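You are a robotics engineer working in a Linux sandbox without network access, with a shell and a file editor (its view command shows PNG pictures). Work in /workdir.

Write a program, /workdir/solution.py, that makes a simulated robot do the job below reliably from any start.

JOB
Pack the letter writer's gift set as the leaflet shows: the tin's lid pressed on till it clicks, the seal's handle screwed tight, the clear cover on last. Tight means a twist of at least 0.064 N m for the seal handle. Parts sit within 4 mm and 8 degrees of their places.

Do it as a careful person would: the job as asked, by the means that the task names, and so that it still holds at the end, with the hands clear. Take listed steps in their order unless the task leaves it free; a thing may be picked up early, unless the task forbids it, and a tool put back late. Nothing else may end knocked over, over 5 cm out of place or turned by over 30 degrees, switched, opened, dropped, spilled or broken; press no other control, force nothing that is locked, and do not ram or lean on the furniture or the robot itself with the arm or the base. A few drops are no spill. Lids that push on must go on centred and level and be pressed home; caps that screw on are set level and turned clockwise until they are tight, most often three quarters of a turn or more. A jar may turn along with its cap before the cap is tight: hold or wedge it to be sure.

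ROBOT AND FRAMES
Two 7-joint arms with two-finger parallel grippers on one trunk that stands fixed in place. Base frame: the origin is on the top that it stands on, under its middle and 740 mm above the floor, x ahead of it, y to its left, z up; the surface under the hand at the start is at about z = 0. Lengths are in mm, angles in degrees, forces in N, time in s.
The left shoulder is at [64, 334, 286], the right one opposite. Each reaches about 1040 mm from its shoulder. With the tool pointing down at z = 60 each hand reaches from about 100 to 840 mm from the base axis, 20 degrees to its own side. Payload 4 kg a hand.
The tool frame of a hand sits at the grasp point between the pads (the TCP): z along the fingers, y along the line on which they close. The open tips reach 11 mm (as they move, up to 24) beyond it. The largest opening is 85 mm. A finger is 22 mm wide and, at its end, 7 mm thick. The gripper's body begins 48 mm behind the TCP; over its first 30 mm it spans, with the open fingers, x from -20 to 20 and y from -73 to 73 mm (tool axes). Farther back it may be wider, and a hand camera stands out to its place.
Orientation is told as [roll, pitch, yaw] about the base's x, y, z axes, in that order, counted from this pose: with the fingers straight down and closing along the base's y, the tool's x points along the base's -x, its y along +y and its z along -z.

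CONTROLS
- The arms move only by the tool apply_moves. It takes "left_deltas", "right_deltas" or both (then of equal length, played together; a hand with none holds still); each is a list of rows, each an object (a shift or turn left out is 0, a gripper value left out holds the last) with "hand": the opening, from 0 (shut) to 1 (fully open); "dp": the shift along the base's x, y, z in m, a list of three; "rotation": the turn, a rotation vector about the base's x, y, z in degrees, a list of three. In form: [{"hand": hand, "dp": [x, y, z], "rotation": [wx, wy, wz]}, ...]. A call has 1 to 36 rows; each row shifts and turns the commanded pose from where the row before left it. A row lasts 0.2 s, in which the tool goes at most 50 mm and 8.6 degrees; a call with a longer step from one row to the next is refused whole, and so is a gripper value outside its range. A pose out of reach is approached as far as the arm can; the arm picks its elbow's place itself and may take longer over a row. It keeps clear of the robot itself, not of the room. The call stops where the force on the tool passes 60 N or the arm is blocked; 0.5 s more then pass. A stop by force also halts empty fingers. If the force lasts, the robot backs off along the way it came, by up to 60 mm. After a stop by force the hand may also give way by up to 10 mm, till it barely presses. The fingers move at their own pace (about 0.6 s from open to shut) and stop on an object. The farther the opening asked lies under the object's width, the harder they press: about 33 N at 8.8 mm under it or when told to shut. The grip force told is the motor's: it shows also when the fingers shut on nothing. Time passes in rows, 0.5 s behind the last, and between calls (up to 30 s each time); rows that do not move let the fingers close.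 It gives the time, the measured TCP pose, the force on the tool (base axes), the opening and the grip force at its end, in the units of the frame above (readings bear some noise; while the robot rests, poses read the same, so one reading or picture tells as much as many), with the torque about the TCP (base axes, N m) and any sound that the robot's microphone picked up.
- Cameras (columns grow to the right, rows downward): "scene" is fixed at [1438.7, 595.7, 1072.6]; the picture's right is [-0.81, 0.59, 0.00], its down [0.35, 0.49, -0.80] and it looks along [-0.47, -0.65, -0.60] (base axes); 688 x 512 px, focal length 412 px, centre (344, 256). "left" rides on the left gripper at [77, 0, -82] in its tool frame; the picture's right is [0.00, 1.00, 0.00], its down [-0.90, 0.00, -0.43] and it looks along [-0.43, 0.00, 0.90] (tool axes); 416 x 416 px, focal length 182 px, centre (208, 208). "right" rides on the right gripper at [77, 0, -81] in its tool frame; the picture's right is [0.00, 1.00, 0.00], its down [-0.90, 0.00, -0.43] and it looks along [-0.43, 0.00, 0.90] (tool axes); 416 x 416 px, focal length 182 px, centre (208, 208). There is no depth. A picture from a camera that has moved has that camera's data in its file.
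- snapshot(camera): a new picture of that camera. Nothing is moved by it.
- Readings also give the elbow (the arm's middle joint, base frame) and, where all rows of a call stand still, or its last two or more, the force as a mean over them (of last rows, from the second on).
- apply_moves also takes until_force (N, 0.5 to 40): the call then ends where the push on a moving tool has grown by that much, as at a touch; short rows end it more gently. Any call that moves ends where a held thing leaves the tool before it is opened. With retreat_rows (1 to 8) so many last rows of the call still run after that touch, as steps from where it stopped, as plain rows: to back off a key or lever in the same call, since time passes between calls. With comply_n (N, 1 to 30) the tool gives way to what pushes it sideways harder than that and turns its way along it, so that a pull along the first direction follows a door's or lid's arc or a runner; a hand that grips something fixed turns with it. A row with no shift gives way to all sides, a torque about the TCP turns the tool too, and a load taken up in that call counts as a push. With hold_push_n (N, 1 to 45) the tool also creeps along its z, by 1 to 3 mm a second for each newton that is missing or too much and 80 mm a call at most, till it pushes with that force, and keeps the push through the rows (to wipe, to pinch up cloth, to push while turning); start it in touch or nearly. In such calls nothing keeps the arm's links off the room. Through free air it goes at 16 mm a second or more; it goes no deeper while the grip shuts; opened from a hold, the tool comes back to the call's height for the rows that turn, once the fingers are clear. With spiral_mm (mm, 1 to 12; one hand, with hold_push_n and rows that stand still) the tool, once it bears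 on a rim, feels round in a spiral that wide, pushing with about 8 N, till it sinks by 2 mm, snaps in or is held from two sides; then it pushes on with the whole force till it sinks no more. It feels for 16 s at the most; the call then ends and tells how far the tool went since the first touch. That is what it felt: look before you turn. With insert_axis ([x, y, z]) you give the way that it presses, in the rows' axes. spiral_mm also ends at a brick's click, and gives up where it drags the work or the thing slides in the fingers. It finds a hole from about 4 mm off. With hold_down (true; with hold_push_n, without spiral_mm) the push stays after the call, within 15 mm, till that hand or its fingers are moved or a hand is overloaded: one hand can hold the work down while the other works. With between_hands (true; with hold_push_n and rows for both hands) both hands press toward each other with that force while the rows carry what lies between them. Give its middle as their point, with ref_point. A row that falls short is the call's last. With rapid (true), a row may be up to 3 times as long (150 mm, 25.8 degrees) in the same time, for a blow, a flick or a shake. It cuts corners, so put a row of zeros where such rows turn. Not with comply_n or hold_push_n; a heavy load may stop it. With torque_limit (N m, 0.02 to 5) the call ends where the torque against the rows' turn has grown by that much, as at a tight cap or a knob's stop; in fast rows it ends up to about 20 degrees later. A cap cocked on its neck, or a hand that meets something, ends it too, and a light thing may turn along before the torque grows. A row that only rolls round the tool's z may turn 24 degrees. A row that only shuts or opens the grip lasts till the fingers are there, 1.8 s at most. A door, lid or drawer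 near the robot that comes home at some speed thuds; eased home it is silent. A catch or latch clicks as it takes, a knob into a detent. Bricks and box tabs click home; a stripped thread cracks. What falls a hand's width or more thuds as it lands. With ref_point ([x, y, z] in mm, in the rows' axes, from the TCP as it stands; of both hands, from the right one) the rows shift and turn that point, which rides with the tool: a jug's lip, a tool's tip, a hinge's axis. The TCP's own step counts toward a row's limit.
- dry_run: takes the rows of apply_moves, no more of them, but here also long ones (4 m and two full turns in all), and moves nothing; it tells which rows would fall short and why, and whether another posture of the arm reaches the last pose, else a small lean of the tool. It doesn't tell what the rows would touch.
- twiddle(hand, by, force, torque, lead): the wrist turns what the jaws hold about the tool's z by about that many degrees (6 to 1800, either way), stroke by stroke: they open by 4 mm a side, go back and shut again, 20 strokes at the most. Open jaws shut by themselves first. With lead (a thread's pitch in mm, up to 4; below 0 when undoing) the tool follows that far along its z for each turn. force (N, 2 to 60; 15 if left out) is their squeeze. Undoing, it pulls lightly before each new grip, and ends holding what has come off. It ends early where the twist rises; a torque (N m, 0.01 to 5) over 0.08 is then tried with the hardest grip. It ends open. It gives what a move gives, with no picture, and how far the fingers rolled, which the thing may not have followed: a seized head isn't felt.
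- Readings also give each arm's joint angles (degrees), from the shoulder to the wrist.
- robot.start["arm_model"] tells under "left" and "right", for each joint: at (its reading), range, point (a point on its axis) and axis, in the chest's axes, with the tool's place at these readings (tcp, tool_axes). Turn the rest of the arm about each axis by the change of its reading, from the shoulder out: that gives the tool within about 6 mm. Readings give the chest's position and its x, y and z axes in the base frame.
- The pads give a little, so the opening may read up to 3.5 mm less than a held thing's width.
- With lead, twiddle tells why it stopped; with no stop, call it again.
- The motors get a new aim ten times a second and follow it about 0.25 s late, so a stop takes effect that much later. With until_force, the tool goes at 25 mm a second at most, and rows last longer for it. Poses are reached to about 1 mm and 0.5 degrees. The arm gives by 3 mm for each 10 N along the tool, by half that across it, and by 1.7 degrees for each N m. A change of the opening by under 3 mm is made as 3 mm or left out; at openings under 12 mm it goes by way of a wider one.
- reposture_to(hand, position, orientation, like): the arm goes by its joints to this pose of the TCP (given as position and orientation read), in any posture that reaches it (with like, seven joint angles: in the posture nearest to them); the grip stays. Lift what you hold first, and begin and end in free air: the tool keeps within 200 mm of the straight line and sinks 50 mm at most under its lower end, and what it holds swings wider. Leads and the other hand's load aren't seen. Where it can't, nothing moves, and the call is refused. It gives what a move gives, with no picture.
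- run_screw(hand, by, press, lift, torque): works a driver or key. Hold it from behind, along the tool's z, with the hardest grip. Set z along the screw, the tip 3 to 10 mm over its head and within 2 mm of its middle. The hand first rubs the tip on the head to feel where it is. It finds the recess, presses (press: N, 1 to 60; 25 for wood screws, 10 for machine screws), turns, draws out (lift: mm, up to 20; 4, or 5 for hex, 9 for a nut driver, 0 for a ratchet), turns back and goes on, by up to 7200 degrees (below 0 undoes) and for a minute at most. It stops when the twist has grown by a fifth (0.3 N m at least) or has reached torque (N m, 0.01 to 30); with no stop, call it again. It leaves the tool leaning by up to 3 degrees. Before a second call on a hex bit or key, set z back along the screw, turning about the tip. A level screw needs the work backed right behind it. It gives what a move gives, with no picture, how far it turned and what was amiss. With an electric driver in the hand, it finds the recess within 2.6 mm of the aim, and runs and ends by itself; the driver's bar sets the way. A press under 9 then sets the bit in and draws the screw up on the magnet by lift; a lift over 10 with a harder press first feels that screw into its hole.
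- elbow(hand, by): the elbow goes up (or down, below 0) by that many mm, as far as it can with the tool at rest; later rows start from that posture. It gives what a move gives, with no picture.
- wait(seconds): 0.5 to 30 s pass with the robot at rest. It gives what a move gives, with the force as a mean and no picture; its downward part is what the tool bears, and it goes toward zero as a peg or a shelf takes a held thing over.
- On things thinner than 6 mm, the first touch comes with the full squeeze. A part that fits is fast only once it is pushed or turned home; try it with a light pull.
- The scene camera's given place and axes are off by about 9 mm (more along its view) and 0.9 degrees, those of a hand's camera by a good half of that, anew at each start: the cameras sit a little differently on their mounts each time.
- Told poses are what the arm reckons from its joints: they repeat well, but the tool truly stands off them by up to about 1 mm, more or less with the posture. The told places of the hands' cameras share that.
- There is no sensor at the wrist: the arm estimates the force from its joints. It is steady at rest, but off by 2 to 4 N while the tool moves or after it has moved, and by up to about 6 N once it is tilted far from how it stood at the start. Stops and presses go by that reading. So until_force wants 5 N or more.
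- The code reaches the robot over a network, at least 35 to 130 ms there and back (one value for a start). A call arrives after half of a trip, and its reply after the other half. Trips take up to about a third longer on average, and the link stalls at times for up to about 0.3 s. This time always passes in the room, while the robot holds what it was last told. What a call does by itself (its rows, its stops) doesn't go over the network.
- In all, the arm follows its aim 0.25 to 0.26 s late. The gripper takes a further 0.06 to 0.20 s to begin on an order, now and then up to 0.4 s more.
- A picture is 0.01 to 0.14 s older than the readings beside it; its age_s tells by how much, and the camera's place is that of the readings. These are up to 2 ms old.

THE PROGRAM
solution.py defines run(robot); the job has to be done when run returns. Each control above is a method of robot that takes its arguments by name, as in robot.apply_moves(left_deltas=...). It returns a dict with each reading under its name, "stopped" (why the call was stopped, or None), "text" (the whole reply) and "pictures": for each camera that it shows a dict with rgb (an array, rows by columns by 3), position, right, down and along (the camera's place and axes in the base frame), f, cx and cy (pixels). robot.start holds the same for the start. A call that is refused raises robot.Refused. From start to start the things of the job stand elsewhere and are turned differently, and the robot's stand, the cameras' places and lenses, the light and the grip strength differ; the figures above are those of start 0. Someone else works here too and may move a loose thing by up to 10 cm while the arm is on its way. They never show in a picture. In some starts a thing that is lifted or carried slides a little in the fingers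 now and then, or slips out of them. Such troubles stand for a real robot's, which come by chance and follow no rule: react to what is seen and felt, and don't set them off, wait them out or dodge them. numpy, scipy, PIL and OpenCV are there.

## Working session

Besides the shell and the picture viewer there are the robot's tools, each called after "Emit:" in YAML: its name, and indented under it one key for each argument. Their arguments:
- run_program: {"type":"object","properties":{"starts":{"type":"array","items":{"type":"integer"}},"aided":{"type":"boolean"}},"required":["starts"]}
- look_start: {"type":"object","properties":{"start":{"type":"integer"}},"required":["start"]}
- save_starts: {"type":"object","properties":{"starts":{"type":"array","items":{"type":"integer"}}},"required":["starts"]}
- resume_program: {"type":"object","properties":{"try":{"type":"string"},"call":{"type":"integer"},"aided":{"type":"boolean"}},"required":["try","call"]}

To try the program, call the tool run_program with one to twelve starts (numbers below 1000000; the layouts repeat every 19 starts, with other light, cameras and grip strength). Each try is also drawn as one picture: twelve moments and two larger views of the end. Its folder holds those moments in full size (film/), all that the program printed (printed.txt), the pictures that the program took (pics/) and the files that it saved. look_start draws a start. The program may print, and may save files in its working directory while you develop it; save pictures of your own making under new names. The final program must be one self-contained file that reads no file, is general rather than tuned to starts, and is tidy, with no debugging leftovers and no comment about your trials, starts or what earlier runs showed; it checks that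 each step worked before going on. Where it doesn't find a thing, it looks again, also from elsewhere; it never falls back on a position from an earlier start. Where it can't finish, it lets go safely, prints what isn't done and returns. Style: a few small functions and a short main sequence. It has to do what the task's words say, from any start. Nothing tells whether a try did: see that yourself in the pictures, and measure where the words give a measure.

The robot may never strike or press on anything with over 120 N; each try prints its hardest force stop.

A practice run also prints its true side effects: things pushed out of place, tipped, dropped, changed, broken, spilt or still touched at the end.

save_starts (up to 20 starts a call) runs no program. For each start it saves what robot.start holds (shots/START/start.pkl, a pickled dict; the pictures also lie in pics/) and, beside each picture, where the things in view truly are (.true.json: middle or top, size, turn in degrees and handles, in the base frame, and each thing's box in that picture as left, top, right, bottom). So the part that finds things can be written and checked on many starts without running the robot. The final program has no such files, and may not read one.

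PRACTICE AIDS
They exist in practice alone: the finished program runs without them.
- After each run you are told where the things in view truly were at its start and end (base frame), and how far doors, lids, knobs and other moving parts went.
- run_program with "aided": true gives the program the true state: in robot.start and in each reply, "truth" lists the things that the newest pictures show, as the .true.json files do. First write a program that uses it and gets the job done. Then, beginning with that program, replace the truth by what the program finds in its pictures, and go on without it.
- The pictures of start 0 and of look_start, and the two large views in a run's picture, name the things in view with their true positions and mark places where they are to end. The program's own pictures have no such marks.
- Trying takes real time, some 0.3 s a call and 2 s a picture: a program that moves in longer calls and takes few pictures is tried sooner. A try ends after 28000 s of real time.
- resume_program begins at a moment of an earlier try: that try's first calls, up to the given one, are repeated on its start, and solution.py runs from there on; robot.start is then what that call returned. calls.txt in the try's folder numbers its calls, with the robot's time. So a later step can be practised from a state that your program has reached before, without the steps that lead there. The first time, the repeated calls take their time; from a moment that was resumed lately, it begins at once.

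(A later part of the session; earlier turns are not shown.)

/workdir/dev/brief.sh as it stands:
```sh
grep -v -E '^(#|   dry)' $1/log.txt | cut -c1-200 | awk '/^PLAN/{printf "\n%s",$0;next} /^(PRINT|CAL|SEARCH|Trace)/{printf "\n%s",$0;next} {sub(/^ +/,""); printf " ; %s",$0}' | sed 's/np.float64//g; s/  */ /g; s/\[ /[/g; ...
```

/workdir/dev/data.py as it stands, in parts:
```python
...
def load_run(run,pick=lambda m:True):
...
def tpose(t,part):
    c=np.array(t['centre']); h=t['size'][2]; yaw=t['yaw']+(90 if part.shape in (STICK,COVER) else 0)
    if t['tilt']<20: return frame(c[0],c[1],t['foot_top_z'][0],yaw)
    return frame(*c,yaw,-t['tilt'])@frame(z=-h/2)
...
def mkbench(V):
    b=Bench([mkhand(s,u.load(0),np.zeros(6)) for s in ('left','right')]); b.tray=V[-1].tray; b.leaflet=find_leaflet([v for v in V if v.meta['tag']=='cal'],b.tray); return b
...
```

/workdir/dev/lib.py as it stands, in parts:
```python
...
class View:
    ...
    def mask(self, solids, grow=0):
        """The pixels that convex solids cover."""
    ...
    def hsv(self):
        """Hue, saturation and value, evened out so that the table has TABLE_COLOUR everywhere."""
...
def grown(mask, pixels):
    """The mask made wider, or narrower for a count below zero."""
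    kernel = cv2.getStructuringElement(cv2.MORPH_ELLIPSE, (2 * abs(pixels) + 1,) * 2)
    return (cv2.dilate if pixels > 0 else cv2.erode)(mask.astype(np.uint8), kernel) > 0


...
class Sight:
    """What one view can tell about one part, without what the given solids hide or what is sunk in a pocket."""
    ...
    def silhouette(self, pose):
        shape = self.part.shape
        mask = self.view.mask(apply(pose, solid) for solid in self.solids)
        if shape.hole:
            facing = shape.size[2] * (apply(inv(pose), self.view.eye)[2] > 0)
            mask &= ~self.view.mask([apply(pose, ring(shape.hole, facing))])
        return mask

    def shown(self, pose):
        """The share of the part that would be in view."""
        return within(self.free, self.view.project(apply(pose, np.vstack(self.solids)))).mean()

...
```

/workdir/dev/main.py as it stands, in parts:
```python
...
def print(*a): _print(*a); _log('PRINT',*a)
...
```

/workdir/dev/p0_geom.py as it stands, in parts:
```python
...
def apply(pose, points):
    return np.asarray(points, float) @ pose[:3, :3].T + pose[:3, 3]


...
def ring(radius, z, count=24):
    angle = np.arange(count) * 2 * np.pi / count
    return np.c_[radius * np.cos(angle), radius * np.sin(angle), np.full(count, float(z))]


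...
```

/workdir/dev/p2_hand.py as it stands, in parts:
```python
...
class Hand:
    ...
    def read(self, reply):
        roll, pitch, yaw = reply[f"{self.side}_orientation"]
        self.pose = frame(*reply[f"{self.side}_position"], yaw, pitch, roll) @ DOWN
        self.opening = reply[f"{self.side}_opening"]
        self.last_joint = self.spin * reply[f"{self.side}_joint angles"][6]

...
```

Emit:
run_program:
  starts: [2,4,8,11,14,17]
  aided: true

```text
start 2: the program ran to its end; ended at 591 s after 469 calls; force stops 0; side effects: none; picture: runs/013_start2/film.png
truly, at the start (base frame, mm): small blue ink bottle middle [131.0, -45.0, 23.0], turned 152.0 degrees; small green ink bottle middle [197.0, -12.0, 23.0], turned 160.0 degrees; small black ink bottle middle [271.0, 183.0, 23.0], turned 142.0 degrees; small orange ink bottle middle [252.0, -50.0, 23.0], turned -150.0 degrees; red wax stick middle [479.0, 15.0, 8.0], turned -1.0 degrees; gold wax stick middle [215.0, 77.0, 8.0], turned 68.0 degrees; purple wax stick middle [125.0, 136.0, 8.0], turned 35.0 degrees; white wax stick middle [454.0, 128.0, 8.0], turned -92.0 degrees; teal tape roll middle [682.0, -75.0, 8.0], turned 35.0 degrees; pink tape roll middle [535.0, -37.0, 8.0], turned -20.0 degrees; yellow tape roll middle [598.0, -97.0, 8.0], turned -146.0 degrees; nib tin middle [375.0, 81.0, 11.0], turned 24.0 degrees; seal die middle [316.0, -28.0, 12.0], turned 179.0 degrees; clear cover middle [674.0, -312.0, 46.0], turned 48.0 degrees; tin lid middle [300.0, 132.0, 5.0], turned 26.0 degrees; seal handle middle [607.0, -4.0, 12.0], turned -98.0 degrees
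truly, at the end (base frame, mm): small blue ink bottle middle [463.0, -221.0, 35.0], turned 42.0 degrees; small green ink bottle middle [435.0, -190.0, 35.0], turned 42.0 degrees; small black ink bottle middle [406.0, -158.0, 35.0], turned 43.0 degrees; small orange ink bottle middle [379.0, -128.0, 35.0], turned 132.0 degrees; red wax stick middle [525.0, -178.0, 20.0], turned -48.0 degrees; gold wax stick middle [506.0, -156.0, 20.0], turned 132.0 degrees; purple wax stick middle [485.0, -135.0, 20.0], turned -48.0 degrees; white wax stick middle [466.0, -114.0, 20.0], turned -48.0 degrees; teal tape roll middle [407.0, -39.0, 28.0], turned 46.0 degrees; pink tape roll middle [406.0, -39.0, 43.0], turned -5.0 degrees; yellow tape roll middle [407.0, -39.0, 58.0], turned -147.0 degrees; nib tin middle [346.0, -92.0, 23.0], turned 34.0 degrees; seal die middle [440.0, -85.0, 24.0], turned -140.0 degrees; clear cover middle [438.0, -125.0, 54.0], turned 132.0 degrees; tin lid middle [346.0, -92.0, 33.0], turned 48.0 degrees; seal handle middle [440.0, -85.0, 49.0], turned 171.0 degrees
red wax stick: it is no longer there
black ink bottle: it slipped out of the fingers
The gift set is packed.

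start 4: the program ran to its end; ended at 556 s after 421 calls; force stops 0; side effects: none; picture: runs/013_start4/film.png
truly, at the start (base frame, mm): small blue ink bottle middle [271.0, 164.0, 23.0], turned -110.0 degrees; small green ink bottle middle [92.0, 9.0, 23.0], turned 102.0 degrees; small black ink bottle middle [262.0, -73.0, 23.0], turned 37.0 degrees; small orange ink bottle middle [62.0, 89.0, 23.0], turned -128.0 degrees; red wax stick middle [366.0, 71.0, 8.0], turned -151.0 degrees; gold wax stick middle [421.0, 195.0, 8.0], turned 177.0 degrees; purple wax stick middle [173.0, 54.0, 8.0], turned -99.0 degrees; white wax stick middle [333.0, 134.0, 8.0], turned 145.0 degrees; teal tape roll middle [631.0, -60.0, 8.0], turned -162.0 degrees; pink tape roll middle [507.0, -13.0, 8.0], turned 133.0 degrees; yellow tape roll middle [677.0, -174.0, 8.0], turned 25.0 degrees; nib tin middle [323.0, 12.0, 11.0], turned 135.0 degrees; seal die middle [767.0, -275.0, 12.0], turned 130.0 degrees; clear cover middle [631.0, -336.0, 46.0], turned 140.0 degrees; tin lid middle [440.0, 95.0, 5.0], turned -22.0 degrees; seal handle middle [540.0, 70.0, 12.0], turned -173.0 degrees
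truly, at the end (base frame, mm): small blue ink bottle middle [469.0, -220.0, 35.0], turned -135.0 degrees; small green ink bottle middle [439.0, -191.0, 35.0], turned -135.0 degrees; small black ink bottle middle [410.0, -162.0, 35.0], turned 45.0 degrees; small orange ink bottle middle [379.0, -131.0, 35.0], turned 135.0 degrees; red wax stick middle [529.0, -174.0, 20.0], turned 135.0 degrees; gold wax stick middle [508.0, -155.0, 20.0], turned 135.0 degrees; purple wax stick middle [489.0, -133.0, 20.0], turned -45.0 degrees; white wax stick middle [467.0, -113.0, 20.0], turned 135.0 degrees; teal tape roll middle [404.0, -43.0, 28.0], turned -147.0 degrees; pink tape roll middle [404.0, -42.0, 43.0], turned 148.0 degrees; yellow tape roll middle [404.0, -42.0, 58.0], turned 39.0 degrees; nib tin middle [347.0, -98.0, 23.0], turned 144.0 degrees; seal die middle [441.0, -86.0, 24.0], turned 133.0 degrees; clear cover middle [439.0, -127.0, 54.0], turned 135.0 degrees; tin lid middle [347.0, -98.0, 33.0], turned -7.0 degrees; seal handle middle [441.0, -86.0, 49.0], turned 160.0 degrees
white wax stick: it is no longer there
tin lid: it slipped out of the fingers
The gift set is packed.

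start 8: the program ran to its end; ended at 683 s after 484 calls; force stops 0; side effects: none; picture: runs/013_start8/film.png
truly, at the start (base frame, mm): small blue ink bottle middle [407.0, 290.0, 23.0], turned 69.0 degrees; small green ink bottle middle [394.0, 180.0, 23.0], turned -119.0 degrees; small black ink bottle middle [302.0, 214.0, 23.0], turned -157.0 degrees; small orange ink bottle middle [367.0, 364.0, 23.0], turned 173.0 degrees; red wax stick middle [439.0, 389.0, 8.0], turned 21.0 degrees; gold wax stick middle [273.0, 312.0, 8.0], turned -161.0 degrees; purple wax stick middle [313.0, 459.0, 8.0], turned -15.0 degrees; white wax stick middle [384.0, 229.0, 8.0], turned -89.0 degrees; teal tape roll middle [540.0, -281.0, 8.0], turned -95.0 degrees; pink tape roll middle [438.0, -215.0, 8.0], turned -92.0 degrees; yellow tape roll middle [612.0, -381.0, 8.0], turned -77.0 degrees; nib tin middle [636.0, 34.0, 11.0], turned -156.0 degrees; seal die middle [497.0, 177.0, 12.0], turned 117.0 degrees; clear cover middle [374.0, -353.0, 46.0], turned -180.0 degrees; tin lid middle [534.0, 248.0, 5.0], turned -138.0 degrees; seal handle middle [610.0, 184.0, 12.0], turned 72.0 degrees
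truly, at the end (base frame, mm): small blue ink bottle middle [372.0, -83.0, 35.0], turned 86.0 degrees; small green ink bottle middle [373.0, -42.0, 35.0], turned 177.0 degrees; small black ink bottle middle [376.0, 1.0, 35.0], turned -93.0 degrees; small orange ink bottle middle [378.0, 43.0, 35.0], turned 87.0 degrees; red wax stick middle [446.0, -98.0, 20.0], turned 87.0 degrees; gold wax stick middle [447.0, -68.0, 20.0], turned 87.0 degrees; purple wax stick middle [448.0, -39.0, 20.0], turned -93.0 degrees; white wax stick middle [451.0, -10.0, 20.0], turned -94.0 degrees; yellow tape roll middle [461.0, 85.0, 58.0], turned -79.0 degrees; nib tin middle [382.0, 90.0, 23.0], turned 179.0 degrees; seal die middle [453.0, 29.0, 24.0], turned 84.0 degrees; clear cover middle [421.0, 3.0, 54.0], turned -94.0 degrees; tin lid middle [382.0, 90.0, 33.0], turned -170.0 degrees; seal handle middle [453.0, 29.0, 49.0], turned 131.0 degrees; purple sample pad middle [200.0, 579.0, 18.0], turned -90.0 degrees; yellow sample pad middle [200.0, 665.0, 18.0], turned -90.0 degrees
gold wax stick: it slipped out of the fingers
The gift set is packed.

start 11: the program ran to its end; ended at 592 s after 449 calls; force stops 0; side effects: none; picture: runs/013_start11/film.png
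truly, at the start (base frame, mm): small blue ink bottle middle [106.0, 47.0, 23.0], turned -32.0 degrees; small green ink bottle middle [488.0, 1.0, 23.0], turned 36.0 degrees; small black ink bottle middle [518.0, 85.0, 23.0], turned -48.0 degrees; small orange ink bottle middle [251.0, 28.0, 23.0], turned 71.0 degrees; red wax stick middle [445.0, 138.0, 8.0], turned -121.0 degrees; gold wax stick middle [329.0, 166.0, 8.0], turned 72.0 degrees; purple wax stick middle [156.0, 196.0, 8.0], turned 84.0 degrees; white wax stick middle [381.0, 216.0, 8.0], turned -156.0 degrees; teal tape roll middle [837.0, -299.0, 8.0], turned 43.0 degrees; pink tape roll middle [719.0, -229.0, 8.0], turned -118.0 degrees; yellow tape roll middle [684.0, -135.0, 8.0], turned -164.0 degrees; nib tin middle [453.0, 48.0, 11.0], turned 130.0 degrees; seal die middle [540.0, 24.0, 12.0], turned 22.0 degrees; clear cover middle [657.0, -351.0, 46.0], turned 139.0 degrees; tin lid middle [265.0, 234.0, 5.0], turned 81.0 degrees; seal handle middle [618.0, 12.0, 12.0], turned 93.0 degrees
truly, at the end (base frame, mm): small blue ink bottle middle [469.0, -219.0, 35.0], turned -45.0 degrees; small green ink bottle middle [439.0, -190.0, 35.0], turned -45.0 degrees; small black ink bottle middle [410.0, -160.0, 35.0], turned -45.0 degrees; small orange ink bottle middle [380.0, -129.0, 35.0], turned 45.0 degrees; red wax stick middle [529.0, -173.0, 20.0], turned -46.0 degrees; gold wax stick middle [508.0, -153.0, 20.0], turned 135.0 degrees; purple wax stick middle [488.0, -132.0, 20.0], turned 135.0 degrees; white wax stick middle [466.0, -112.0, 20.0], turned 135.0 degrees; teal tape roll middle [404.0, -40.0, 28.0], turned 28.0 degrees; pink tape roll middle [404.0, -40.0, 43.0],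 turned -93.0 degrees; yellow tape roll middle [404.0, -40.0, 58.0], turned -151.0 degrees; nib tin middle [346.0, -95.0, 23.0], turned 144.0 degrees; seal die middle [440.0, -84.0, 24.0], turned 43.0 degrees; clear cover middle [438.0, -125.0, 54.0], turned 135.0 degrees; tin lid middle [346.0, -95.0, 33.0], turned 99.0 degrees; seal handle middle [440.0, -84.0, 49.0], turned 140.0 degrees
The gift set is packed.

start 14: the program ran to its end; ended at 860 s after 669 calls; force stops 0; side effects: none; picture: runs/013_start14/film.png
truly, at the start (base frame, mm): small blue ink bottle middle [544.0, 226.0, 23.0], turned 85.0 degrees; small green ink bottle middle [608.0, 345.0, 23.0], turned -54.0 degrees; small black ink bottle middle [596.0, 124.0, 23.0], turned 152.0 degrees; small orange ink bottle middle [430.0, 235.0, 23.0], turned -98.0 degrees; red wax stick middle [446.0, 322.0, 8.0], turned -77.0 degrees; gold wax stick middle [295.0, 271.0, 8.0], turned 160.0 degrees; purple wax stick middle [578.0, -68.0, 8.0], turned 111.0 degrees; white wax stick middle [628.0, 235.0, 8.0], turned 3.0 degrees; teal tape roll middle [638.0, -255.0, 8.0], turned -95.0 degrees; pink tape roll middle [494.0, -172.0, 8.0], turned 146.0 degrees; yellow tape roll middle [620.0, -132.0, 8.0], turned 49.0 degrees; nib tin middle [373.0, 491.0, 11.0], turned -54.0 degrees; seal die middle [535.0, 46.0, 12.0], turned -22.0 degrees; clear cover middle [361.0, -335.0, 46.0], turned 13.0 degrees; tin lid middle [522.0, 348.0, 5.0], turned 92.0 degrees; seal handle middle [398.0, -186.0, 12.0], turned 36.0 degrees
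truly, at the end (base frame, mm): small blue ink bottle middle [375.0, -89.0, 35.0], turned 90.0 degrees; small green ink bottle middle [375.0, -47.0, 35.0], turned -90.0 degrees; small black ink bottle middle [374.0, -6.0, 38.0], turned 89.0 degrees; small orange ink bottle middle [375.0, 37.0, 35.0], turned 180.0 degrees; red wax stick middle [450.0, -99.0, 20.0], turned -90.0 degrees; gold wax stick middle [449.0, -70.0, 20.0], turned 90.0 degrees; purple wax stick middle [450.0, -42.0, 20.0], turned 90.0 degrees; white wax stick middle [449.0, -12.0, 20.0], turned 90.0 degrees; teal tape roll middle [456.0, 84.0, 28.0], turned -100.0 degrees; pink tape roll middle [455.0, 84.0, 43.0], turned 145.0 degrees; yellow tape roll middle [454.0, 82.0, 58.0], turned 46.0 degrees; nib tin middle [375.0, 85.0, 23.0], turned -144.0 degrees; seal die middle [449.0, 27.0, 24.0], turned -91.0 degrees; clear cover middle [419.0, 0.0, 54.0], turned 90.0 degrees; tin lid middle [375.0, 85.0, 33.0], turned 34.0 degrees; seal handle middle [449.0, 27.0, 49.0], turned -164.0 degrees
black ink bottle: it slipped out of the fingers
black ink bottle: it slipped out of the fingers
black ink bottle: it does not go in
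black ink bottle: it has moved
black ink bottle: it has moved
yellow tape roll: it slipped out of the fingers
The gift set is packed.

start 17: the program ran to its end; ended at 542 s after 394 calls; force stops 0; side effects: none; picture: runs/013_start17/film.png
truly, at the start (base frame, mm): small blue ink bottle middle [408.0, 213.0, 23.0], turned -157.0 degrees; small green ink bottle middle [409.0, 457.0, 23.0], turned 14.0 degrees; small black ink bottle middle [334.0, 334.0, 23.0], turned 4.0 degrees; small orange ink bottle middle [287.0, 260.0, 23.0], turned 11.0 degrees; red wax stick middle [452.0, 274.0, 8.0], turned 108.0 degrees; gold wax stick middle [620.0, 111.0, 8.0], turned 90.0 degrees; purple wax stick middle [594.0, 353.0, 8.0], turned 103.0 degrees; white wax stick middle [238.0, 378.0, 8.0], turned 77.0 degrees; teal tape roll middle [617.0, -72.0, 8.0], turned -20.0 degrees; pink tape roll middle [659.0, -298.0, 8.0], turned -29.0 degrees; yellow tape roll middle [564.0, -405.0, 8.0], turned 58.0 degrees; nib tin middle [554.0, 213.0, 11.0], turned -148.0 degrees; seal die middle [565.0, -296.0, 12.0], turned 83.0 degrees; clear cover middle [388.0, -310.0, 46.0], turned 89.0 degrees; tin lid middle [452.0, 363.0, 5.0], turned 83.0 degrees; seal handle middle [537.0, -38.0, 12.0], turned 86.0 degrees
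truly, at the end (base frame, mm): small blue ink bottle middle [375.0, -87.0, 35.0], turned -180.0 degrees; small green ink bottle middle [375.0, -46.0, 35.0], turned -90.0 degrees; small black ink bottle middle [375.0, -3.0, 35.0], turned -90.0 degrees; small orange ink bottle middle [375.0, 39.0, 35.0], turned 0.0 degrees; red wax stick middle [449.0, -98.0, 20.0], turned 90.0 degrees; gold wax stick middle [450.0, -69.0, 20.0], turned 90.0 degrees; purple wax stick middle [450.0, -40.0, 20.0], turned 90.0 degrees; white wax stick middle [450.0, -11.0, 20.0], turned 90.0 degrees; yellow tape roll middle [455.0, 84.0, 58.0], turned 56.0 degrees; nib tin middle [375.0, 86.0, 23.0], turned -174.0 degrees; seal die middle [449.0, 28.0, 24.0], turned 178.0 degrees; clear cover middle [419.0, 1.0, 54.0], turned 90.0 degrees; tin lid middle [375.0, 86.0, 33.0], turned 24.0 degrees; seal handle middle [449.0, 28.0, 49.0], turned 96.0 degrees; purple sample pad middle [200.0, 579.0, 18.0], turned -90.0 degrees
The gift set is packed.
```

```bash
cd /workdir/runs; ls 013_start14 013_start14/film; sh /workdir/dev/brief.sh 013_start14 | awk '/black ink/||f{print} ' | grep -n "" | cut -c1-1500 | tail -n +2; sh /workdir/dev/brief.sh 013_start14 | grep -A1 "PLAN orange" | cut -c1-500
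```

```text
013_start14:
calls.txt
film
film.png
log.txt
meta.pkl
pics
printed.txt
solution.py

013_start14/film:
00_0s.png
01_25s.png
02_70s.png
03_94s.png
04_140s.png
05_182s.png
06_263s.png
07_327s.png
08_452s.png
09_564s.png
10_789s.png
11_860s.png
2:PLAN black ink bottle left w 30 direct True [151. -0. 0.] [595.4 121. 38.8] ; close black ink bottle ([-1.1,-0.3,-0.0,0.0],0)
3:PLAN black ink bottle left w 30 direct True [152. -0. 0.] [594.9 123.7 38.8] ; like 0.88 shown 1.0 ; sighted ([-1.4,-0.3,-0.0,0.3],0) ; felt [0.1 -0.5 -0.6] ; like 0.86 shown 0.83 ; sighted ([-0.7,-0.1,0.0,-0.9],0) ; hold [-0.4 0. 38.7] pictured [-0.5 0.7 38.7]
4:PRINT black ink bottle: it slipped out of the fingers ; tray [419.5 -0.7] 0.1 share 0.99
5:SEARCH ; black ink bottle ([-0.8,-0.4,0.0,-0.1],0)
6:PLAN black ink bottle left w 30 direct True [144. -0. 0.] [575.2 106.6 38.8] ; close black ink bottle ([-0.8,-0.7,0.0,-0.3],0)
7:PLAN black ink bottle left w 30 direct True [144. -0. 0.] [575.2 106.3 38.8] ; like 0.88 shown 1.0 ; sighted ([-0.8,-0.7,0.0,-0.5],0) ; felt [-0.7 -0.4 -0.3] ; like 0.86 shown 0.81 ; sighted ([-0.3,-0.5,0.0,0.1],0) ; hold [0.2 0. 38.8] pictured [0.3 0.2 38.8] ; tray [4.191e+02 -2.000e-01] 0.04 share 1.0 ; slide 0.0 ([-0.4,-0.1,-0.1,0.1],0) ; felt [0.2 0.4 -0.2]
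8:PRINT black ink bottle: it slipped out of the fingers ; tray [4.194e+02 -3.000e-01] 0.05 share 0.93
9:SEARCH ; black ink bottle ([-0.1,-0.1,3.4,-0.2],0)
10:PLAN black ink bottle left w 30 direct True [90. -0. 0.] [374.1 -4.2 54.2] ; close black ink bottle ([-0.1,-0.6,3.4,0.0],0)
11:PLAN black ink bottle left w 30 direct True [90. -0. 0.] [374.1 -4.7 54.2] ; like 0.88 shown 0.95 ; sighted ([-0.2,-0.9,3.4,0.1],0) ; felt [0. 0. -0.3] ; like 0.9 shown 0.68 ; sighted ([-0.2,-3.5,3.4,-1.1],0) ; hold [3.9 -1.5 38.5] pictured [3.9 -2.4 38.5] ; tray [4.191e+02 -4.000e-01] 0.03 share 0.99 ; slide 0.0 ([-0.3,-3.5,3.5,0.1],4) ; felt [0.1 0.4 0.3] ; felt [0.9 0.3 14.6] ; tray [4.192e+02 -3.000e-01] 0.06 share 1.0 ; slide 0.0 ([-0.6,-3.3,3.6,0.1],5) ; felt [-0.9 0.3 0.6] ; felt [0.1 -0.8 14.3] ; tray [4.192e+02 -4.000e-01] 0.04 share 1.0 ; slide 0.0 ([-0.5,-3.9,3.3,0.1],5) ; felt [-0.7 0.1 0.4] ; felt [0.8 0.4 14.4] ; tray [419.2 -0.6] 0.05 share 1.0 ; slide 0.8 ([-0.3,-3.7,2.5,0.1],5) ; felt [0. -0.6 -0. ] ; felt [0.3 -0.2 14. ] ; tray [419.5 -0.6] 0.04 share 1.0 ; slide 0.1 ([-1.0,-3.6,3.3,0.1],5) ; felt [-0.8 -0.2 -0.2] ; felt [0.4 0. 13.9] ; tray [4.192e+02 -2.000e-01] 0.05 share 1.0 ; slide 0.0 ([-0.4,-3.7,2.7,0.1],5) ; felt [-0.2 -0.1 0.2] ; felt [0.1 -0.3 13.8] ; tray [419.2 -0.5] 0.04 share 1.0 ; slide 0.0 ([-0.8,-2.9,3.0,0.1],5) ; felt [-0.1 -0.2 -0.7] ; felt [-0.1 -0.1 13.8] ; felt [0.3 -0. 9.9] ; tray [4.192e+02 -2.000e-01] 0.08 share 0.99
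12:PRINT black ink bottle: it does not go in
13:PLAN black ink bottle right w 30 direct True [-90. -0. 0.] [374. -5. 54.2] ; close black ink bottle ([0.8,0.1,0.4,-0.5],18)
14:PLAN black ink bottle right w 30 direct True [-90. -0. 0.] [375. -8. 54.2] ; like 0.59 shown 0.7 ; sighted ([0.8,4.9,0.4,1.0],18)
15:PRINT black ink bottle: it has moved
16:PLAN black ink bottle right w 30 direct True [-89. -0. 0.] [375.1 -3.3 54.2] ; close black ink bottle ([0.9,0.1,0.4,-0.6],18)
17:PLAN black ink bottle right w 30 direct True [-91. -0. 0.] [375.1 -8. 54.2] ; like 0.58 shown 0.7 ; sighted ([1.0,5.3,0.4,0.8],18)
18:PRINT black ink bottle: it has moved
19:PLAN black ink bottle left w 30 direct True [91. -0. 0.] [375.3 -2.8 54.2] ; close black ink bottle ([-0.0,2.4,0.4,0.7],18)
20:PLAN black ink bottle left w 30 direct True [91. -0. 0.] [374.2 -5.7 54.2] ; like 0.85 shown 0.93 ; sighted ([-0.3,1.9,0.4,-1.1],18) ; felt [-0.6 -0.7 -1.2] ; like 0.8 shown 0.68 ; sighted ([0.4,4.8,0.4,-5.6],18) ; hold [0.2 -1.5 38.7] pictured [-2.1 -2.8 38.7] ; tray [4.19e+02 -3.00e-01] 0.09 share 0.99 ; slide 0.0 ([-0.8,1.4,0.5,0.0],20) ; felt [-0.3 0.1 -0.7] ; felt [0.8 0. 7.7] ; tray [419.1 -0.5] 0.1 share 1.0 ; like 0.83 shown 1.0 ; SITS black ink bottle True ([0.1,1.4,-3.0,0.0],20)
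PLAN orange ink bottle left w 30 direct True [170. -0. 0.] [429.6 234. 38.8] ; close orange ink bottle ([-0.6,-0.7,0.0,-0.5],0)
PLAN orange ink bottle left w 30 direct True [172. -0. 0.] [429.4 234.3 38.8] ; like 0.9 shown 1.0 ; sighted ([-0.3,-0.6,0.0,0.1],0) ; felt [-0. 0.1 0. ] ; like 0.77 shown 0.84 ; sighted ([-0.7,-0.0,0.0,1.2],0) ; hold [-0. -0. 39.] pictured [-0.1 0.3 39. ] ; tray [418.9 -0. ] 0.1 share 0.99 ; slide 0.5 ([-0.1,0.8,-0.5,0.2],0) ; felt [-0.2 0.2 -0.1] ; felt [0.5 -0.2 2.9] ; tray [4.186e+02 -3.000e-01] 0.06 share 0.99 ; like 0.92 shown 1.0 ; SITS orange ink bottle True ([-1.5,0.6,-0.0,0.1],0)
PLAN seal die left w 24 direct True [157. -0. 0.] [533.9 44.7 30.7] ; close seal die ([-0.7,-0.1,0.0,0.1],0)
```

```bash
cd /workdir/dev; python3 - <<'E'
import re,glob,collections,numpy as np
D=collections.defaultdict(list)
for f in sorted(glob.glob('/workdir/runs/013*/log.txt')):
    L=open(f).read().split('\n'); name=None
    for i,l in enumerate(L):
        if l.startswith('PLAN'): name=l.split()[1:4]; name=name[2] if name[1] in('wax','ink','tape') else name[1]
        if l.strip().startswith('slide'):
            s=float(l.split()[1]); fe=[float(x.split(']')[0].split()[-1]) for x in L[i:i+9] if x.strip().startswith('felt')]
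            if len(fe)>1: D[name].append((s,fe[1]))
for k,v in D.items(): print(k,'excess',np.sort([round(f-3-s,1) for s,f in v]).tolist(),'slides>1',[s for s,f in v if s>1])
E
cat > t19.py <<'E'
from data import *
import sys
ims=[];lab=[]
for run in sys.argv[1:]:
    V=load_run(run,lambda m:m['tag'] in('cal','survey') and m['n']<45); b=mkbench(V); p=b.parts[9]
    for v in V:
        if v.meta['tag']!='survey' or 'nib tin' not in v.meta['truth']: continue
        s=Sight(v,p); pose=tpose(v.meta['truth']['nib tin'],p)
        if s.shown(pose)<.9: continue
        m=grown(s.silhouette(pose),-1); fr=s.marks[m].mean()
        if fr<0.13:
            h=v.hsv[v.mask([apply(pose,ring(11,21))])]; top=h[np.argsort(-h[:,1])[:len(h)//3]]
            print(run,v.k,round(fr,2),len(h),np.percentile(top,[10,50,90],axis=0).round(2).T.tolist())
E
python3 t19.py 010_start7 010_start15 010_start0 009_start4 009_start9 013_start2 013_start4 013_start8 013_start11 013_start14 013_start17 | sed 's/\(\.[0-9][0-9]\)[0-9]*/\1/g'; for s in 2 4 8 11 14 17; do grep -c "snap.*survey" ../runs/013_start$s/log.txt; done
```

```text
stick excess [-5.1, -4.9, -4.7, -4.5, -4.4, -4.4, -4.4, -4.3, -4.2, -4.0, -3.9, -3.9, -3.8, -3.8, -3.7, -3.7, -3.6, -3.4, -3.3, -3.3, -3.2, -3.1, -3.0, -1.2, -1.0, -0.6] slides>1 [2.4, 1.4, 1.1, 1.1, 1.6, 1.3, 1.1, 1.3, 1.5]
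bottle excess [-1.2, -1.1, -0.6, -0.5, -0.4, -0.3, -0.3, -0.2, -0.2, -0.2, -0.2, -0.1, -0.1, -0.1, 0.0, 0.0, 0.0, 0.0, 0.1, 0.1, 0.2, 0.2, 0.3, 4.7, 6.3, 6.7, 10.2, 10.8, 10.8, 10.8, 11.3, 11.4, 11.6] slides>1 []
die excess [-3.7, -3.7, -3.6, -3.6, -3.4, -3.1, 1.4, 2.0] slides>1 []
tin excess [-3.4, -2.7, -2.6, -2.5, -2.5, -1.2] slides>1 []
handle excess [-0.8, -0.5, -0.2, 0.0, 0.1, 0.8, 4.0, 4.3, 4.3, 4.5, 4.6] slides>1 []
lid excess [-0.7, -0.1, 0.3, 0.3, 0.4, 0.4] slides>1 []
roll excess [-1.8, -1.8, -1.3, -1.2, -1.1, -1.1, -0.5, -0.4, -0.3, -0.2, -0.2, -0.2, -0.1, -0.1, -0.1, 0.0, 0.0, 0.3] slides>1 []
cover excess [-1.2, -1.0, -0.4, -0.3, -0.1, 0.2] slides>1 [1.1]
010_start7 11 0.12 194 [[37.0, 38.53, 39.13], [0.55, 0.58, 0.63], [0.86, 0.93, 1.01]]
010_start7 12 0.08 151 [[35.88, 36.51, 36.97], [0.5, 0.56, 0.6], [0.73, 0.78, 0.86]]
010_start15 8 0.08 189 [[40.57, 41.36, 42.35], [0.45, 0.49, 0.52], [1.4, 1.46, 1.51]]
010_start15 11 0.05 101 [[41.31, 42.5, 43.73], [0.4, 0.43, 0.44], [1.47, 1.52, 1.55]]
010_start0 16 0.12 171 [[35.65, 36.24, 36.86], [0.57, 0.64, 0.67], [0.72, 0.75, 0.8]]
010_start0 17 0.03 86 [[36.96, 37.18, 37.71], [0.48, 0.51, 0.53], [0.97, 1.02, 1.07]]
009_start4 9 0.03 181 [[38.86, 39.54, 40.24], [0.47, 0.51, 0.53], [1.47, 1.54, 1.62]]
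009_start4 10 0.03 149 [[35.37, 36.37, 36.87], [0.45, 0.49, 0.54], [0.81, 0.9, 0.98]]
009_start9 8 0.11 91 [[43.56, 44.44, 45.73], [0.36, 0.38, 0.4], [1.57, 1.67, 1.74]]
009_start9 10 0.08 214 [[38.83, 39.56, 40.13], [0.49, 0.53, 0.57], [1.37, 1.47, 1.52]]
013_start2 12 0.1 234 [[39.54, 40.24, 40.82], [0.53, 0.56, 0.58], [1.19, 1.29, 1.33]]
013_start2 19 0.1 242 [[39.96, 40.36, 41.18], [0.52, 0.57, 0.6], [1.25, 1.3, 1.33]]
013_start4 9 0.02 186 [[39.89, 40.67, 41.59], [0.47, 0.5, 0.53], [1.59, 1.65, 1.76]]
013_start4 10 0.05 158 [[35.83, 36.9, 37.95], [0.45, 0.5, 0.56], [0.81, 0.88, 0.97]]
013_start8 17 0.12 117 [[40.87, 43.95, 46.0], [0.35, 0.38, 0.4], [1.55, 1.57, 1.6]]
013_start11 12 0.04 82 [[38.89, 39.87, 41.49], [0.44, 0.48, 0.53], [1.61, 1.67, 1.7]]
013_start11 13 0.09 260 [[37.35, 37.97, 38.39], [0.5, 0.57, 0.6], [1.03, 1.09, 1.14]]
013_start11 14 0.0 181 [[38.61, 39.21, 40.02], [0.43, 0.46, 0.49], [1.55, 1.68, 1.75]]
013_start11 16 0.0 123 [[36.2, 37.19, 37.63], [0.43, 0.46, 0.49], [1.33, 1.37, 1.42]]
013_start11 17 0.04 133 [[37.85, 38.78, 39.08], [0.47, 0.52, 0.57], [1.13, 1.24, 1.33]]
013_start11 18 0.1 263 [[37.06, 37.86, 38.59], [0.51, 0.57, 0.61], [0.97, 0.99, 1.03]]
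013_start11 19 0.09 178 [[41.34, 42.39, 43.91], [0.42, 0.44, 0.48], [1.8, 1.88, 1.93]]
013_start11 20 0.03 111 [[39.85, 41.28, 41.82], [0.45, 0.51, 0.55], [1.65, 1.71, 1.76]]
013_start14 10 0.04 75 [[37.41, 37.94, 38.32], [0.48, 0.51, 0.56], [1.0, 1.05, 1.09]]
013_start14 11 0.12 201 [[37.52, 38.2, 38.75], [0.53, 0.58, 0.61], [0.88, 0.93, 0.98]]
013_start14 12 0.04 180 [[38.7, 39.26, 39.64], [0.45, 0.51, 0.55], [1.05, 1.12, 1.17]]
013_start14 17 0.12 167 [[34.56, 35.94, 36.67], [0.61, 0.64, 0.71], [0.67, 0.72, 0.82]]
013_start17 10 0.04 261 [[35.49, 36.37, 37.25], [0.45, 0.5, 0.54], [0.86, 0.88, 0.92]]
23
9
22
19
46
5
```

```bash
cd /workdir/dev; ls; wc -l p*.py; cat build.sh; cat p0_geom.py p1_set.py
```

```text
__pycache__
ba.pkl
ba.py
base.py
brief.sh
build.sh
data.py
ed.py
leaf.py
lib.py
m1.py
m2.py
main.py
mech.py
old
p0_geom.py
p1_set.py
p2_hand.py
p3_view.py
p4_parts.py
p5_plan.py
p6_job.py
rec.py
sheet.py
show.py
stats.py
t1.py
t10.py
t11.py
t12.py
t13.py
t14.py
t15.py
t16.py
t17.py
t18.py
t19.py
t2.py
t3.py
t4.py
t5.py
t6.py
t7.py
t8.py
t9.py
trays.pkl
u.py
x1.py
x2.py
  115 p0_geom.py
  143 p1_set.py
  194 p2_hand.py
  211 p3_view.py
  161 p4_parts.py
  202 p5_plan.py
  302 p6_job.py
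 1328 total
cd /workdir/dev; cat p0_geom.py p1_set.py p2_hand.py p3_view.py $(ls p4_*.py 2>/dev/null) p5_plan.py p6_job.py > lib.py
(cat lib.py; echo "import sys; sys.path.insert(0,'/workdir/dev')"; cat $1) > ../solution.py
python3 -c "import ast;ast.parse(open('/workdir/solution.py').read())"
"""Packs the letter writer's gift set as its leaflet shows.

Lengths are in mm, angles in degrees; a pose is a 4x4 matrix in the base frame.
The tray's frame has x toward its front (away from the leaflet) and its origin on the table.
"""
import itertools
import re
from contextlib import suppress
from dataclasses import dataclass, field, replace
from functools import cache, cached_property

import cv2
import numpy as np
from scipy.ndimage import maximum_filter1d
from scipy.spatial.transform import Rotation


# ---------------------------------------------------------------- geometry

def frame(x=0.0, y=0.0, z=0.0, yaw=0.0, pitch=0.0, roll=0.0):
    pose = np.eye(4)
    pose[:3, :3] = Rotation.from_euler("xyz", [roll, pitch, yaw], degrees=True).as_matrix()
    pose[:3, 3] = x, y, z
    return pose


DOWN = np.diag([-1.0, 1.0, -1.0, 1.0])
inv = np.linalg.inv


def apply(pose, points):
    return np.asarray(points, float) @ pose[:3, :3].T + pose[:3, 3]


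def shifted(pose, x=0.0, y=0.0, z=0.0):
    return frame(x, y, z) @ pose


def at_height(pose, z):
    return shifted(pose, z=z - pose[2, 3])


def nudged(pose, change):
    """The pose after a shift and a turn (rotation vector) in its own axes."""
    step = np.eye(4)
    step[:3, :3] = Rotation.from_rotvec(change[3:6], degrees=True).as_matrix()
    step[:3, 3] = change[:3]
    return pose @ step


def wrap(angle):
    return (angle + 180.0) % 360.0 - 180.0


def heading(vector):
    return np.degrees(np.arctan2(vector[1], vector[0]))


def gap(a, b):
    return np.linalg.norm(a[:2, 3] - b[:2, 3])


def tilt(pose):
    return np.degrees(np.arccos(np.clip(pose[2, 2], -1.0, 1.0)))


def tool_angles(pose):
    """Yaw, pitch and roll of a tool pose, as the robot tells them."""
    x, y, z = (pose @ DOWN)[:3, :3].T
    return np.array([heading(x), -np.degrees(np.arcsin(np.clip(x[2], -1.0, 1.0))), heading([z[2], y[2]])])


def between(start, goal, share):
    """The pose that lies a share of the way from start to goal."""
    change = inv(start) @ goal
    return nudged(start, share * np.r_[change[:3, 3], Rotation.from_matrix(change[:3, :3]).as_rotvec(degrees=True)])


def unit(vectors):
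    return vectors / np.maximum(np.linalg.norm(vectors, axis=-1, keepdims=True), 1e-9)


def ring(radius, z, count=24):
    angle = np.arange(count) * 2 * np.pi / count
    return np.c_[radius * np.cos(angle), radius * np.sin(angle), np.full(count, float(z))]


def lathe(*profile):
    """Corner points of a convex turned solid, given as (radius, height) pairs."""
    return np.vstack([ring(radius, z) for radius, z in profile])


def block(length, width, height, bevel=0.0):
    """Corner points of a box with rounded edges that stands on z = 0."""
    signs = np.array(list(itertools.product((-1, 1), repeat=3)))
    ball = np.array([v for v in itertools.product((0, 1), repeat=3) if any(v)], float)
    ball *= bevel / np.linalg.norm(ball, axis=1, keepdims=True)
    corner = np.array([length, width, height]) / 2 - bevel + ball
    return np.unique((signs[:, None] * corner).reshape(-1, 3), axis=0) + [0, 0, height / 2]


def lattice(*axes):
    return np.stack(np.meshgrid(*axes, indexing="ij"), -1).reshape(-1, len(axes)).astype(float)


def solve(misses, start, tolerance, stiffness, rounds=3):
    """Robust least squares; stiffness draws each unknown toward zero."""
    values, stiffness = np.array(start, float), np.square(stiffness) * np.ones(len(start))
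    for _ in range(rounds):
        miss = misses(values)
        slopes = np.array([misses(values + 0.01 * axis) - miss for axis in np.eye(len(values))]) / 0.01
        weighted = slopes / (1 + (miss / tolerance) ** 2)
        values -= np.linalg.solve(weighted @ slopes.T + np.diag(stiffness), weighted @ miss + stiffness * values)
    return values, misses(values)



# ---------------------------------------------------------------- the gift set

TRAY_SIZE, TRAY_TOP, POCKET_FLOOR = (150.0, 230.0), 20.0, 12.0
BOTTLE_POCKETS = [(-45.0, -88.0 + 42.0 * i) for i in range(4)]
STICK_POCKETS = [(30.0, -98.0 + 29.0 * i) for i in range(4)]
TIN_POCKET, DIE_POCKET, POST = (-45.0, 86.0), (30.0, 28.0), (35.0, 84.0)
LEAFLET_SIZE, LEAFLET_LEAN = (420.0, 297.0), 27.5
WORK_AREA = (-340.0, -480.0), (290.0, 560.0)        # corners in the tray's frame

# Ranges of hue, saturation and value in a picture that is evened out to TABLE_COLOUR.
TABLE_COLOUR = np.array([1.0, 0.89, 0.72])
COLOURS = {
    "table": (29, 43, 0.235, 0.37, 0.4, 1.35),
    "red": (345, 371, 0.36, 1, 0, 9),
    "pink": (340, 376, 0.17, 0.45, 0.7, 9),
    "orange": (14, 28, 0.5, 1, 1.0, 9),
    "brown": (13, 29, 0.34, 1, 0, 1.0),
    "gold": (35, 50, 0.52, 1, 0, 9),
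    "glint": (44, 66, 0.1, 1, 1.3, 9),
    "green": (62, 146, 0.12, 1, 0, 1.3),
    "teal": (146, 200, 0.15, 1, 0, 9),
    "blue": (205, 256, 0.1, 1, 0, 9),
    "purple": (257, 320, 0.12, 1, 0, 9),
    "black": (0, 360, 0, 0.24, 0, 0.68),
    "steel": (0, 360, 0, 0.22, 0.5, 9),
    "white": (20, 66, 0, 0.23, 1.1, 9),
}


@dataclass(eq=False)
class Shape:
    solids: list        # convex pieces as corner points; the part stands on z = 0
    size: tuple         # length, width, height
    turns: int          # how often it looks the same in a full turn; 0 if it is round
    widths: tuple       # between the fingers, across y and across x; one value for a round grip
    pinch: float        # height of the fingertips over its foot
    waist: float = 0.0  # where on its axis it is taken when it lies; 0 if that makes no difference
    slack: float = 5.2  # stopped farther over its place than this, it has caught on a rim
    hole: float = 0.0   # radius of its bore
    clear: tuple = ()   # pieces that no picture shows


STICK = Shape([block(70, 15, 15, 1.0)], (70, 15, 15), 2, (15, 70), 6.5)
BOTTLE = Shape([block(30, 30, 30, 3.0), lathe((11, 30), (11, 45), (10, 46))], (30, 30, 46), 4, (30, 30), 15, waist=19)
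DIE = Shape([block(24, 24, 14, 0.5), lathe((3, 14), (3, 23))], (24, 24, 24), 4, (24, 24), 6.5, waist=8)
TIN = Shape([lathe((18.7, 0), (18.7, 21))], (38, 38, 22), 0, (38,), 10, waist=12)
LID = Shape([lathe((19.7, 0), (19.7, 9), (19, 10))], (40, 40, 10), 0, (40,), 2, slack=2.9)
HANDLE = Shape([lathe((9.5, 0), (9.5, 10)), lathe((7.5, 10), (7.5, 14)), lathe((7.5, 14), (12, 24), (12, 35), (6, 41))],
               (24, 24, 41), 0, (24,), 20, waist=28.5, slack=2.0)
ROLL = Shape([lathe((21, 0), (21, 15))], (42, 42, 15), 0, (42,), 3, waist=8, hole=16.0)
COVER = Shape([block(155.2, 15.8, 0.4) + [0, 0, 67.3], lathe((11, 68), (12.9, 79), (12.9, 89), (11.5, 90.5))],
              (158, 238, 91), 2, (26,), 72, clear=(block(158, 238, 68),))


@dataclass(eq=False)
class Part:
    name: str
    shape: Shape
    marks: tuple        # colours of which one always shows
    colours: tuple      # its other colours
    place: tuple        # of its foot, in the tray's frame
    pose: np.ndarray = None
    last_seen: np.ndarray = None
    packed: bool = False
    failed: list = field(default_factory=list)      # plans that went wrong

    def lose(self):
        self.last_seen, self.pose = self.last_seen if self.pose is None else self.middle(), None

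    def solids(self, pose=None):
        return [apply(self.pose if pose is None else pose, solid) for solid in (*self.shape.solids, *self.shape.clear)]

    def middle(self, pose=None):
        return apply(self.pose if pose is None else pose, [0, 0, self.shape.size[2] / 2])


def gift_set():
    """The parts in the leaflet's order."""
    brass, glass = ("gold", "glint"), ("black", "steel")
    parts = [Part(f"{colour} wax stick", STICK, (colour,), (), (*pocket, POCKET_FLOOR))
             for colour, pocket in zip(("red", "gold", "purple", "white"), STICK_POCKETS)]
    inks = ("blue", glass), ("green", glass), ("black", glass), ("orange", ("brown", "steel"))
    parts += [Part(f"{ink} ink bottle", BOTTLE, (ink,), colours, (*pocket, POCKET_FLOOR))
              for (ink, colours), pocket in zip(inks, BOTTLE_POCKETS)]
    parts += [Part("seal die", DIE, brass, (), (*DIE_POCKET, POCKET_FLOOR)),
              Part("nib tin", TIN, brass, ("steel",), (*TIN_POCKET, POCKET_FLOOR)),
              Part("seal handle", HANDLE, ("brown",), brass, (*DIE_POCKET, 31.0)),
              Part("tin lid", LID, ("red",), ("brown",), (*TIN_POCKET, 29.0))]
    parts += [Part(f"{name} tape roll", ROLL, (colour,), (), (*POST, TRAY_TOP + 15.0 * i))
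              for i, (name, colour) in enumerate((("teal", "teal"), ("pink", "pink"), ("yellow", "gold")))]
    return parts + [Part("clear cover", COVER, brass, ("red", "pink"), (0.0, 0.0, 8.0))]


@dataclass
class Bench:
    """What is known about the table and the things on it."""
    hands: list
    parts: list = field(default_factory=gift_set)
    tray: np.ndarray = None
    leaflet: np.ndarray = None      # on its lower edge, z up along the sheet

    def known(self):
        return [part for part in self.parts if part.pose is not None]

    def missing(self):
        return [part for part in self.parts if part.pose is None]

    def beneath(self, part):
        """The parts that this one is put on."""
        return [other for other in self.parts if other.place[:2] == part.place[:2] and other.place < part.place]

    def place(self, part):
        return self.tray @ frame(*part.place)

    def beside_tray(self, point):
        """How far a point lies outside the tray's outline."""
        return np.max(np.abs(apply(inv(self.tray), point)[:2]) - np.divide(TRAY_SIZE, 2))

    def move_tray(self, pose):
        for part in self.parts:
            if part.packed:
                part.pose = pose @ inv(self.tray) @ part.pose
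        self.tray = pose

    def tray_solid(self):
        return apply(self.tray, block(TRAY_SIZE[0] + 8, TRAY_SIZE[1] + 8, TRAY_TOP))

    def post_solid(self):
        return apply(self.tray @ frame(*POST), lathe((14, TRAY_TOP), (14, 62)))

    def fixtures(self):
        """Convex solids round the camera mast, the arms' feet and the leaflet, which stands like a tent."""
        solids = [lathe((52, 0), (52, 45)), lathe((20, 0), (20, 800)), block(186, 54, 47) + [-17, 0, 45]]
        solids += [lathe((50, 0), (50, 340)) + [*hand.shoulder[:2], 0] for hand in self.hands]
        if self.leaflet is not None:
            width, height = LEAFLET_SIZE
            backward = -0.61 * unit(self.leaflet[:3, 0] * [1, 1, 0])
            for up in np.arange(0, height, 5.0):
                front = apply(self.leaflet, lattice([2], (-width / 2 - 2, width / 2 + 2), [up]))
                solids.append(np.vstack([front, front + (height + 10 - up) * backward]) + [0, 0, 5])
        return solids
```

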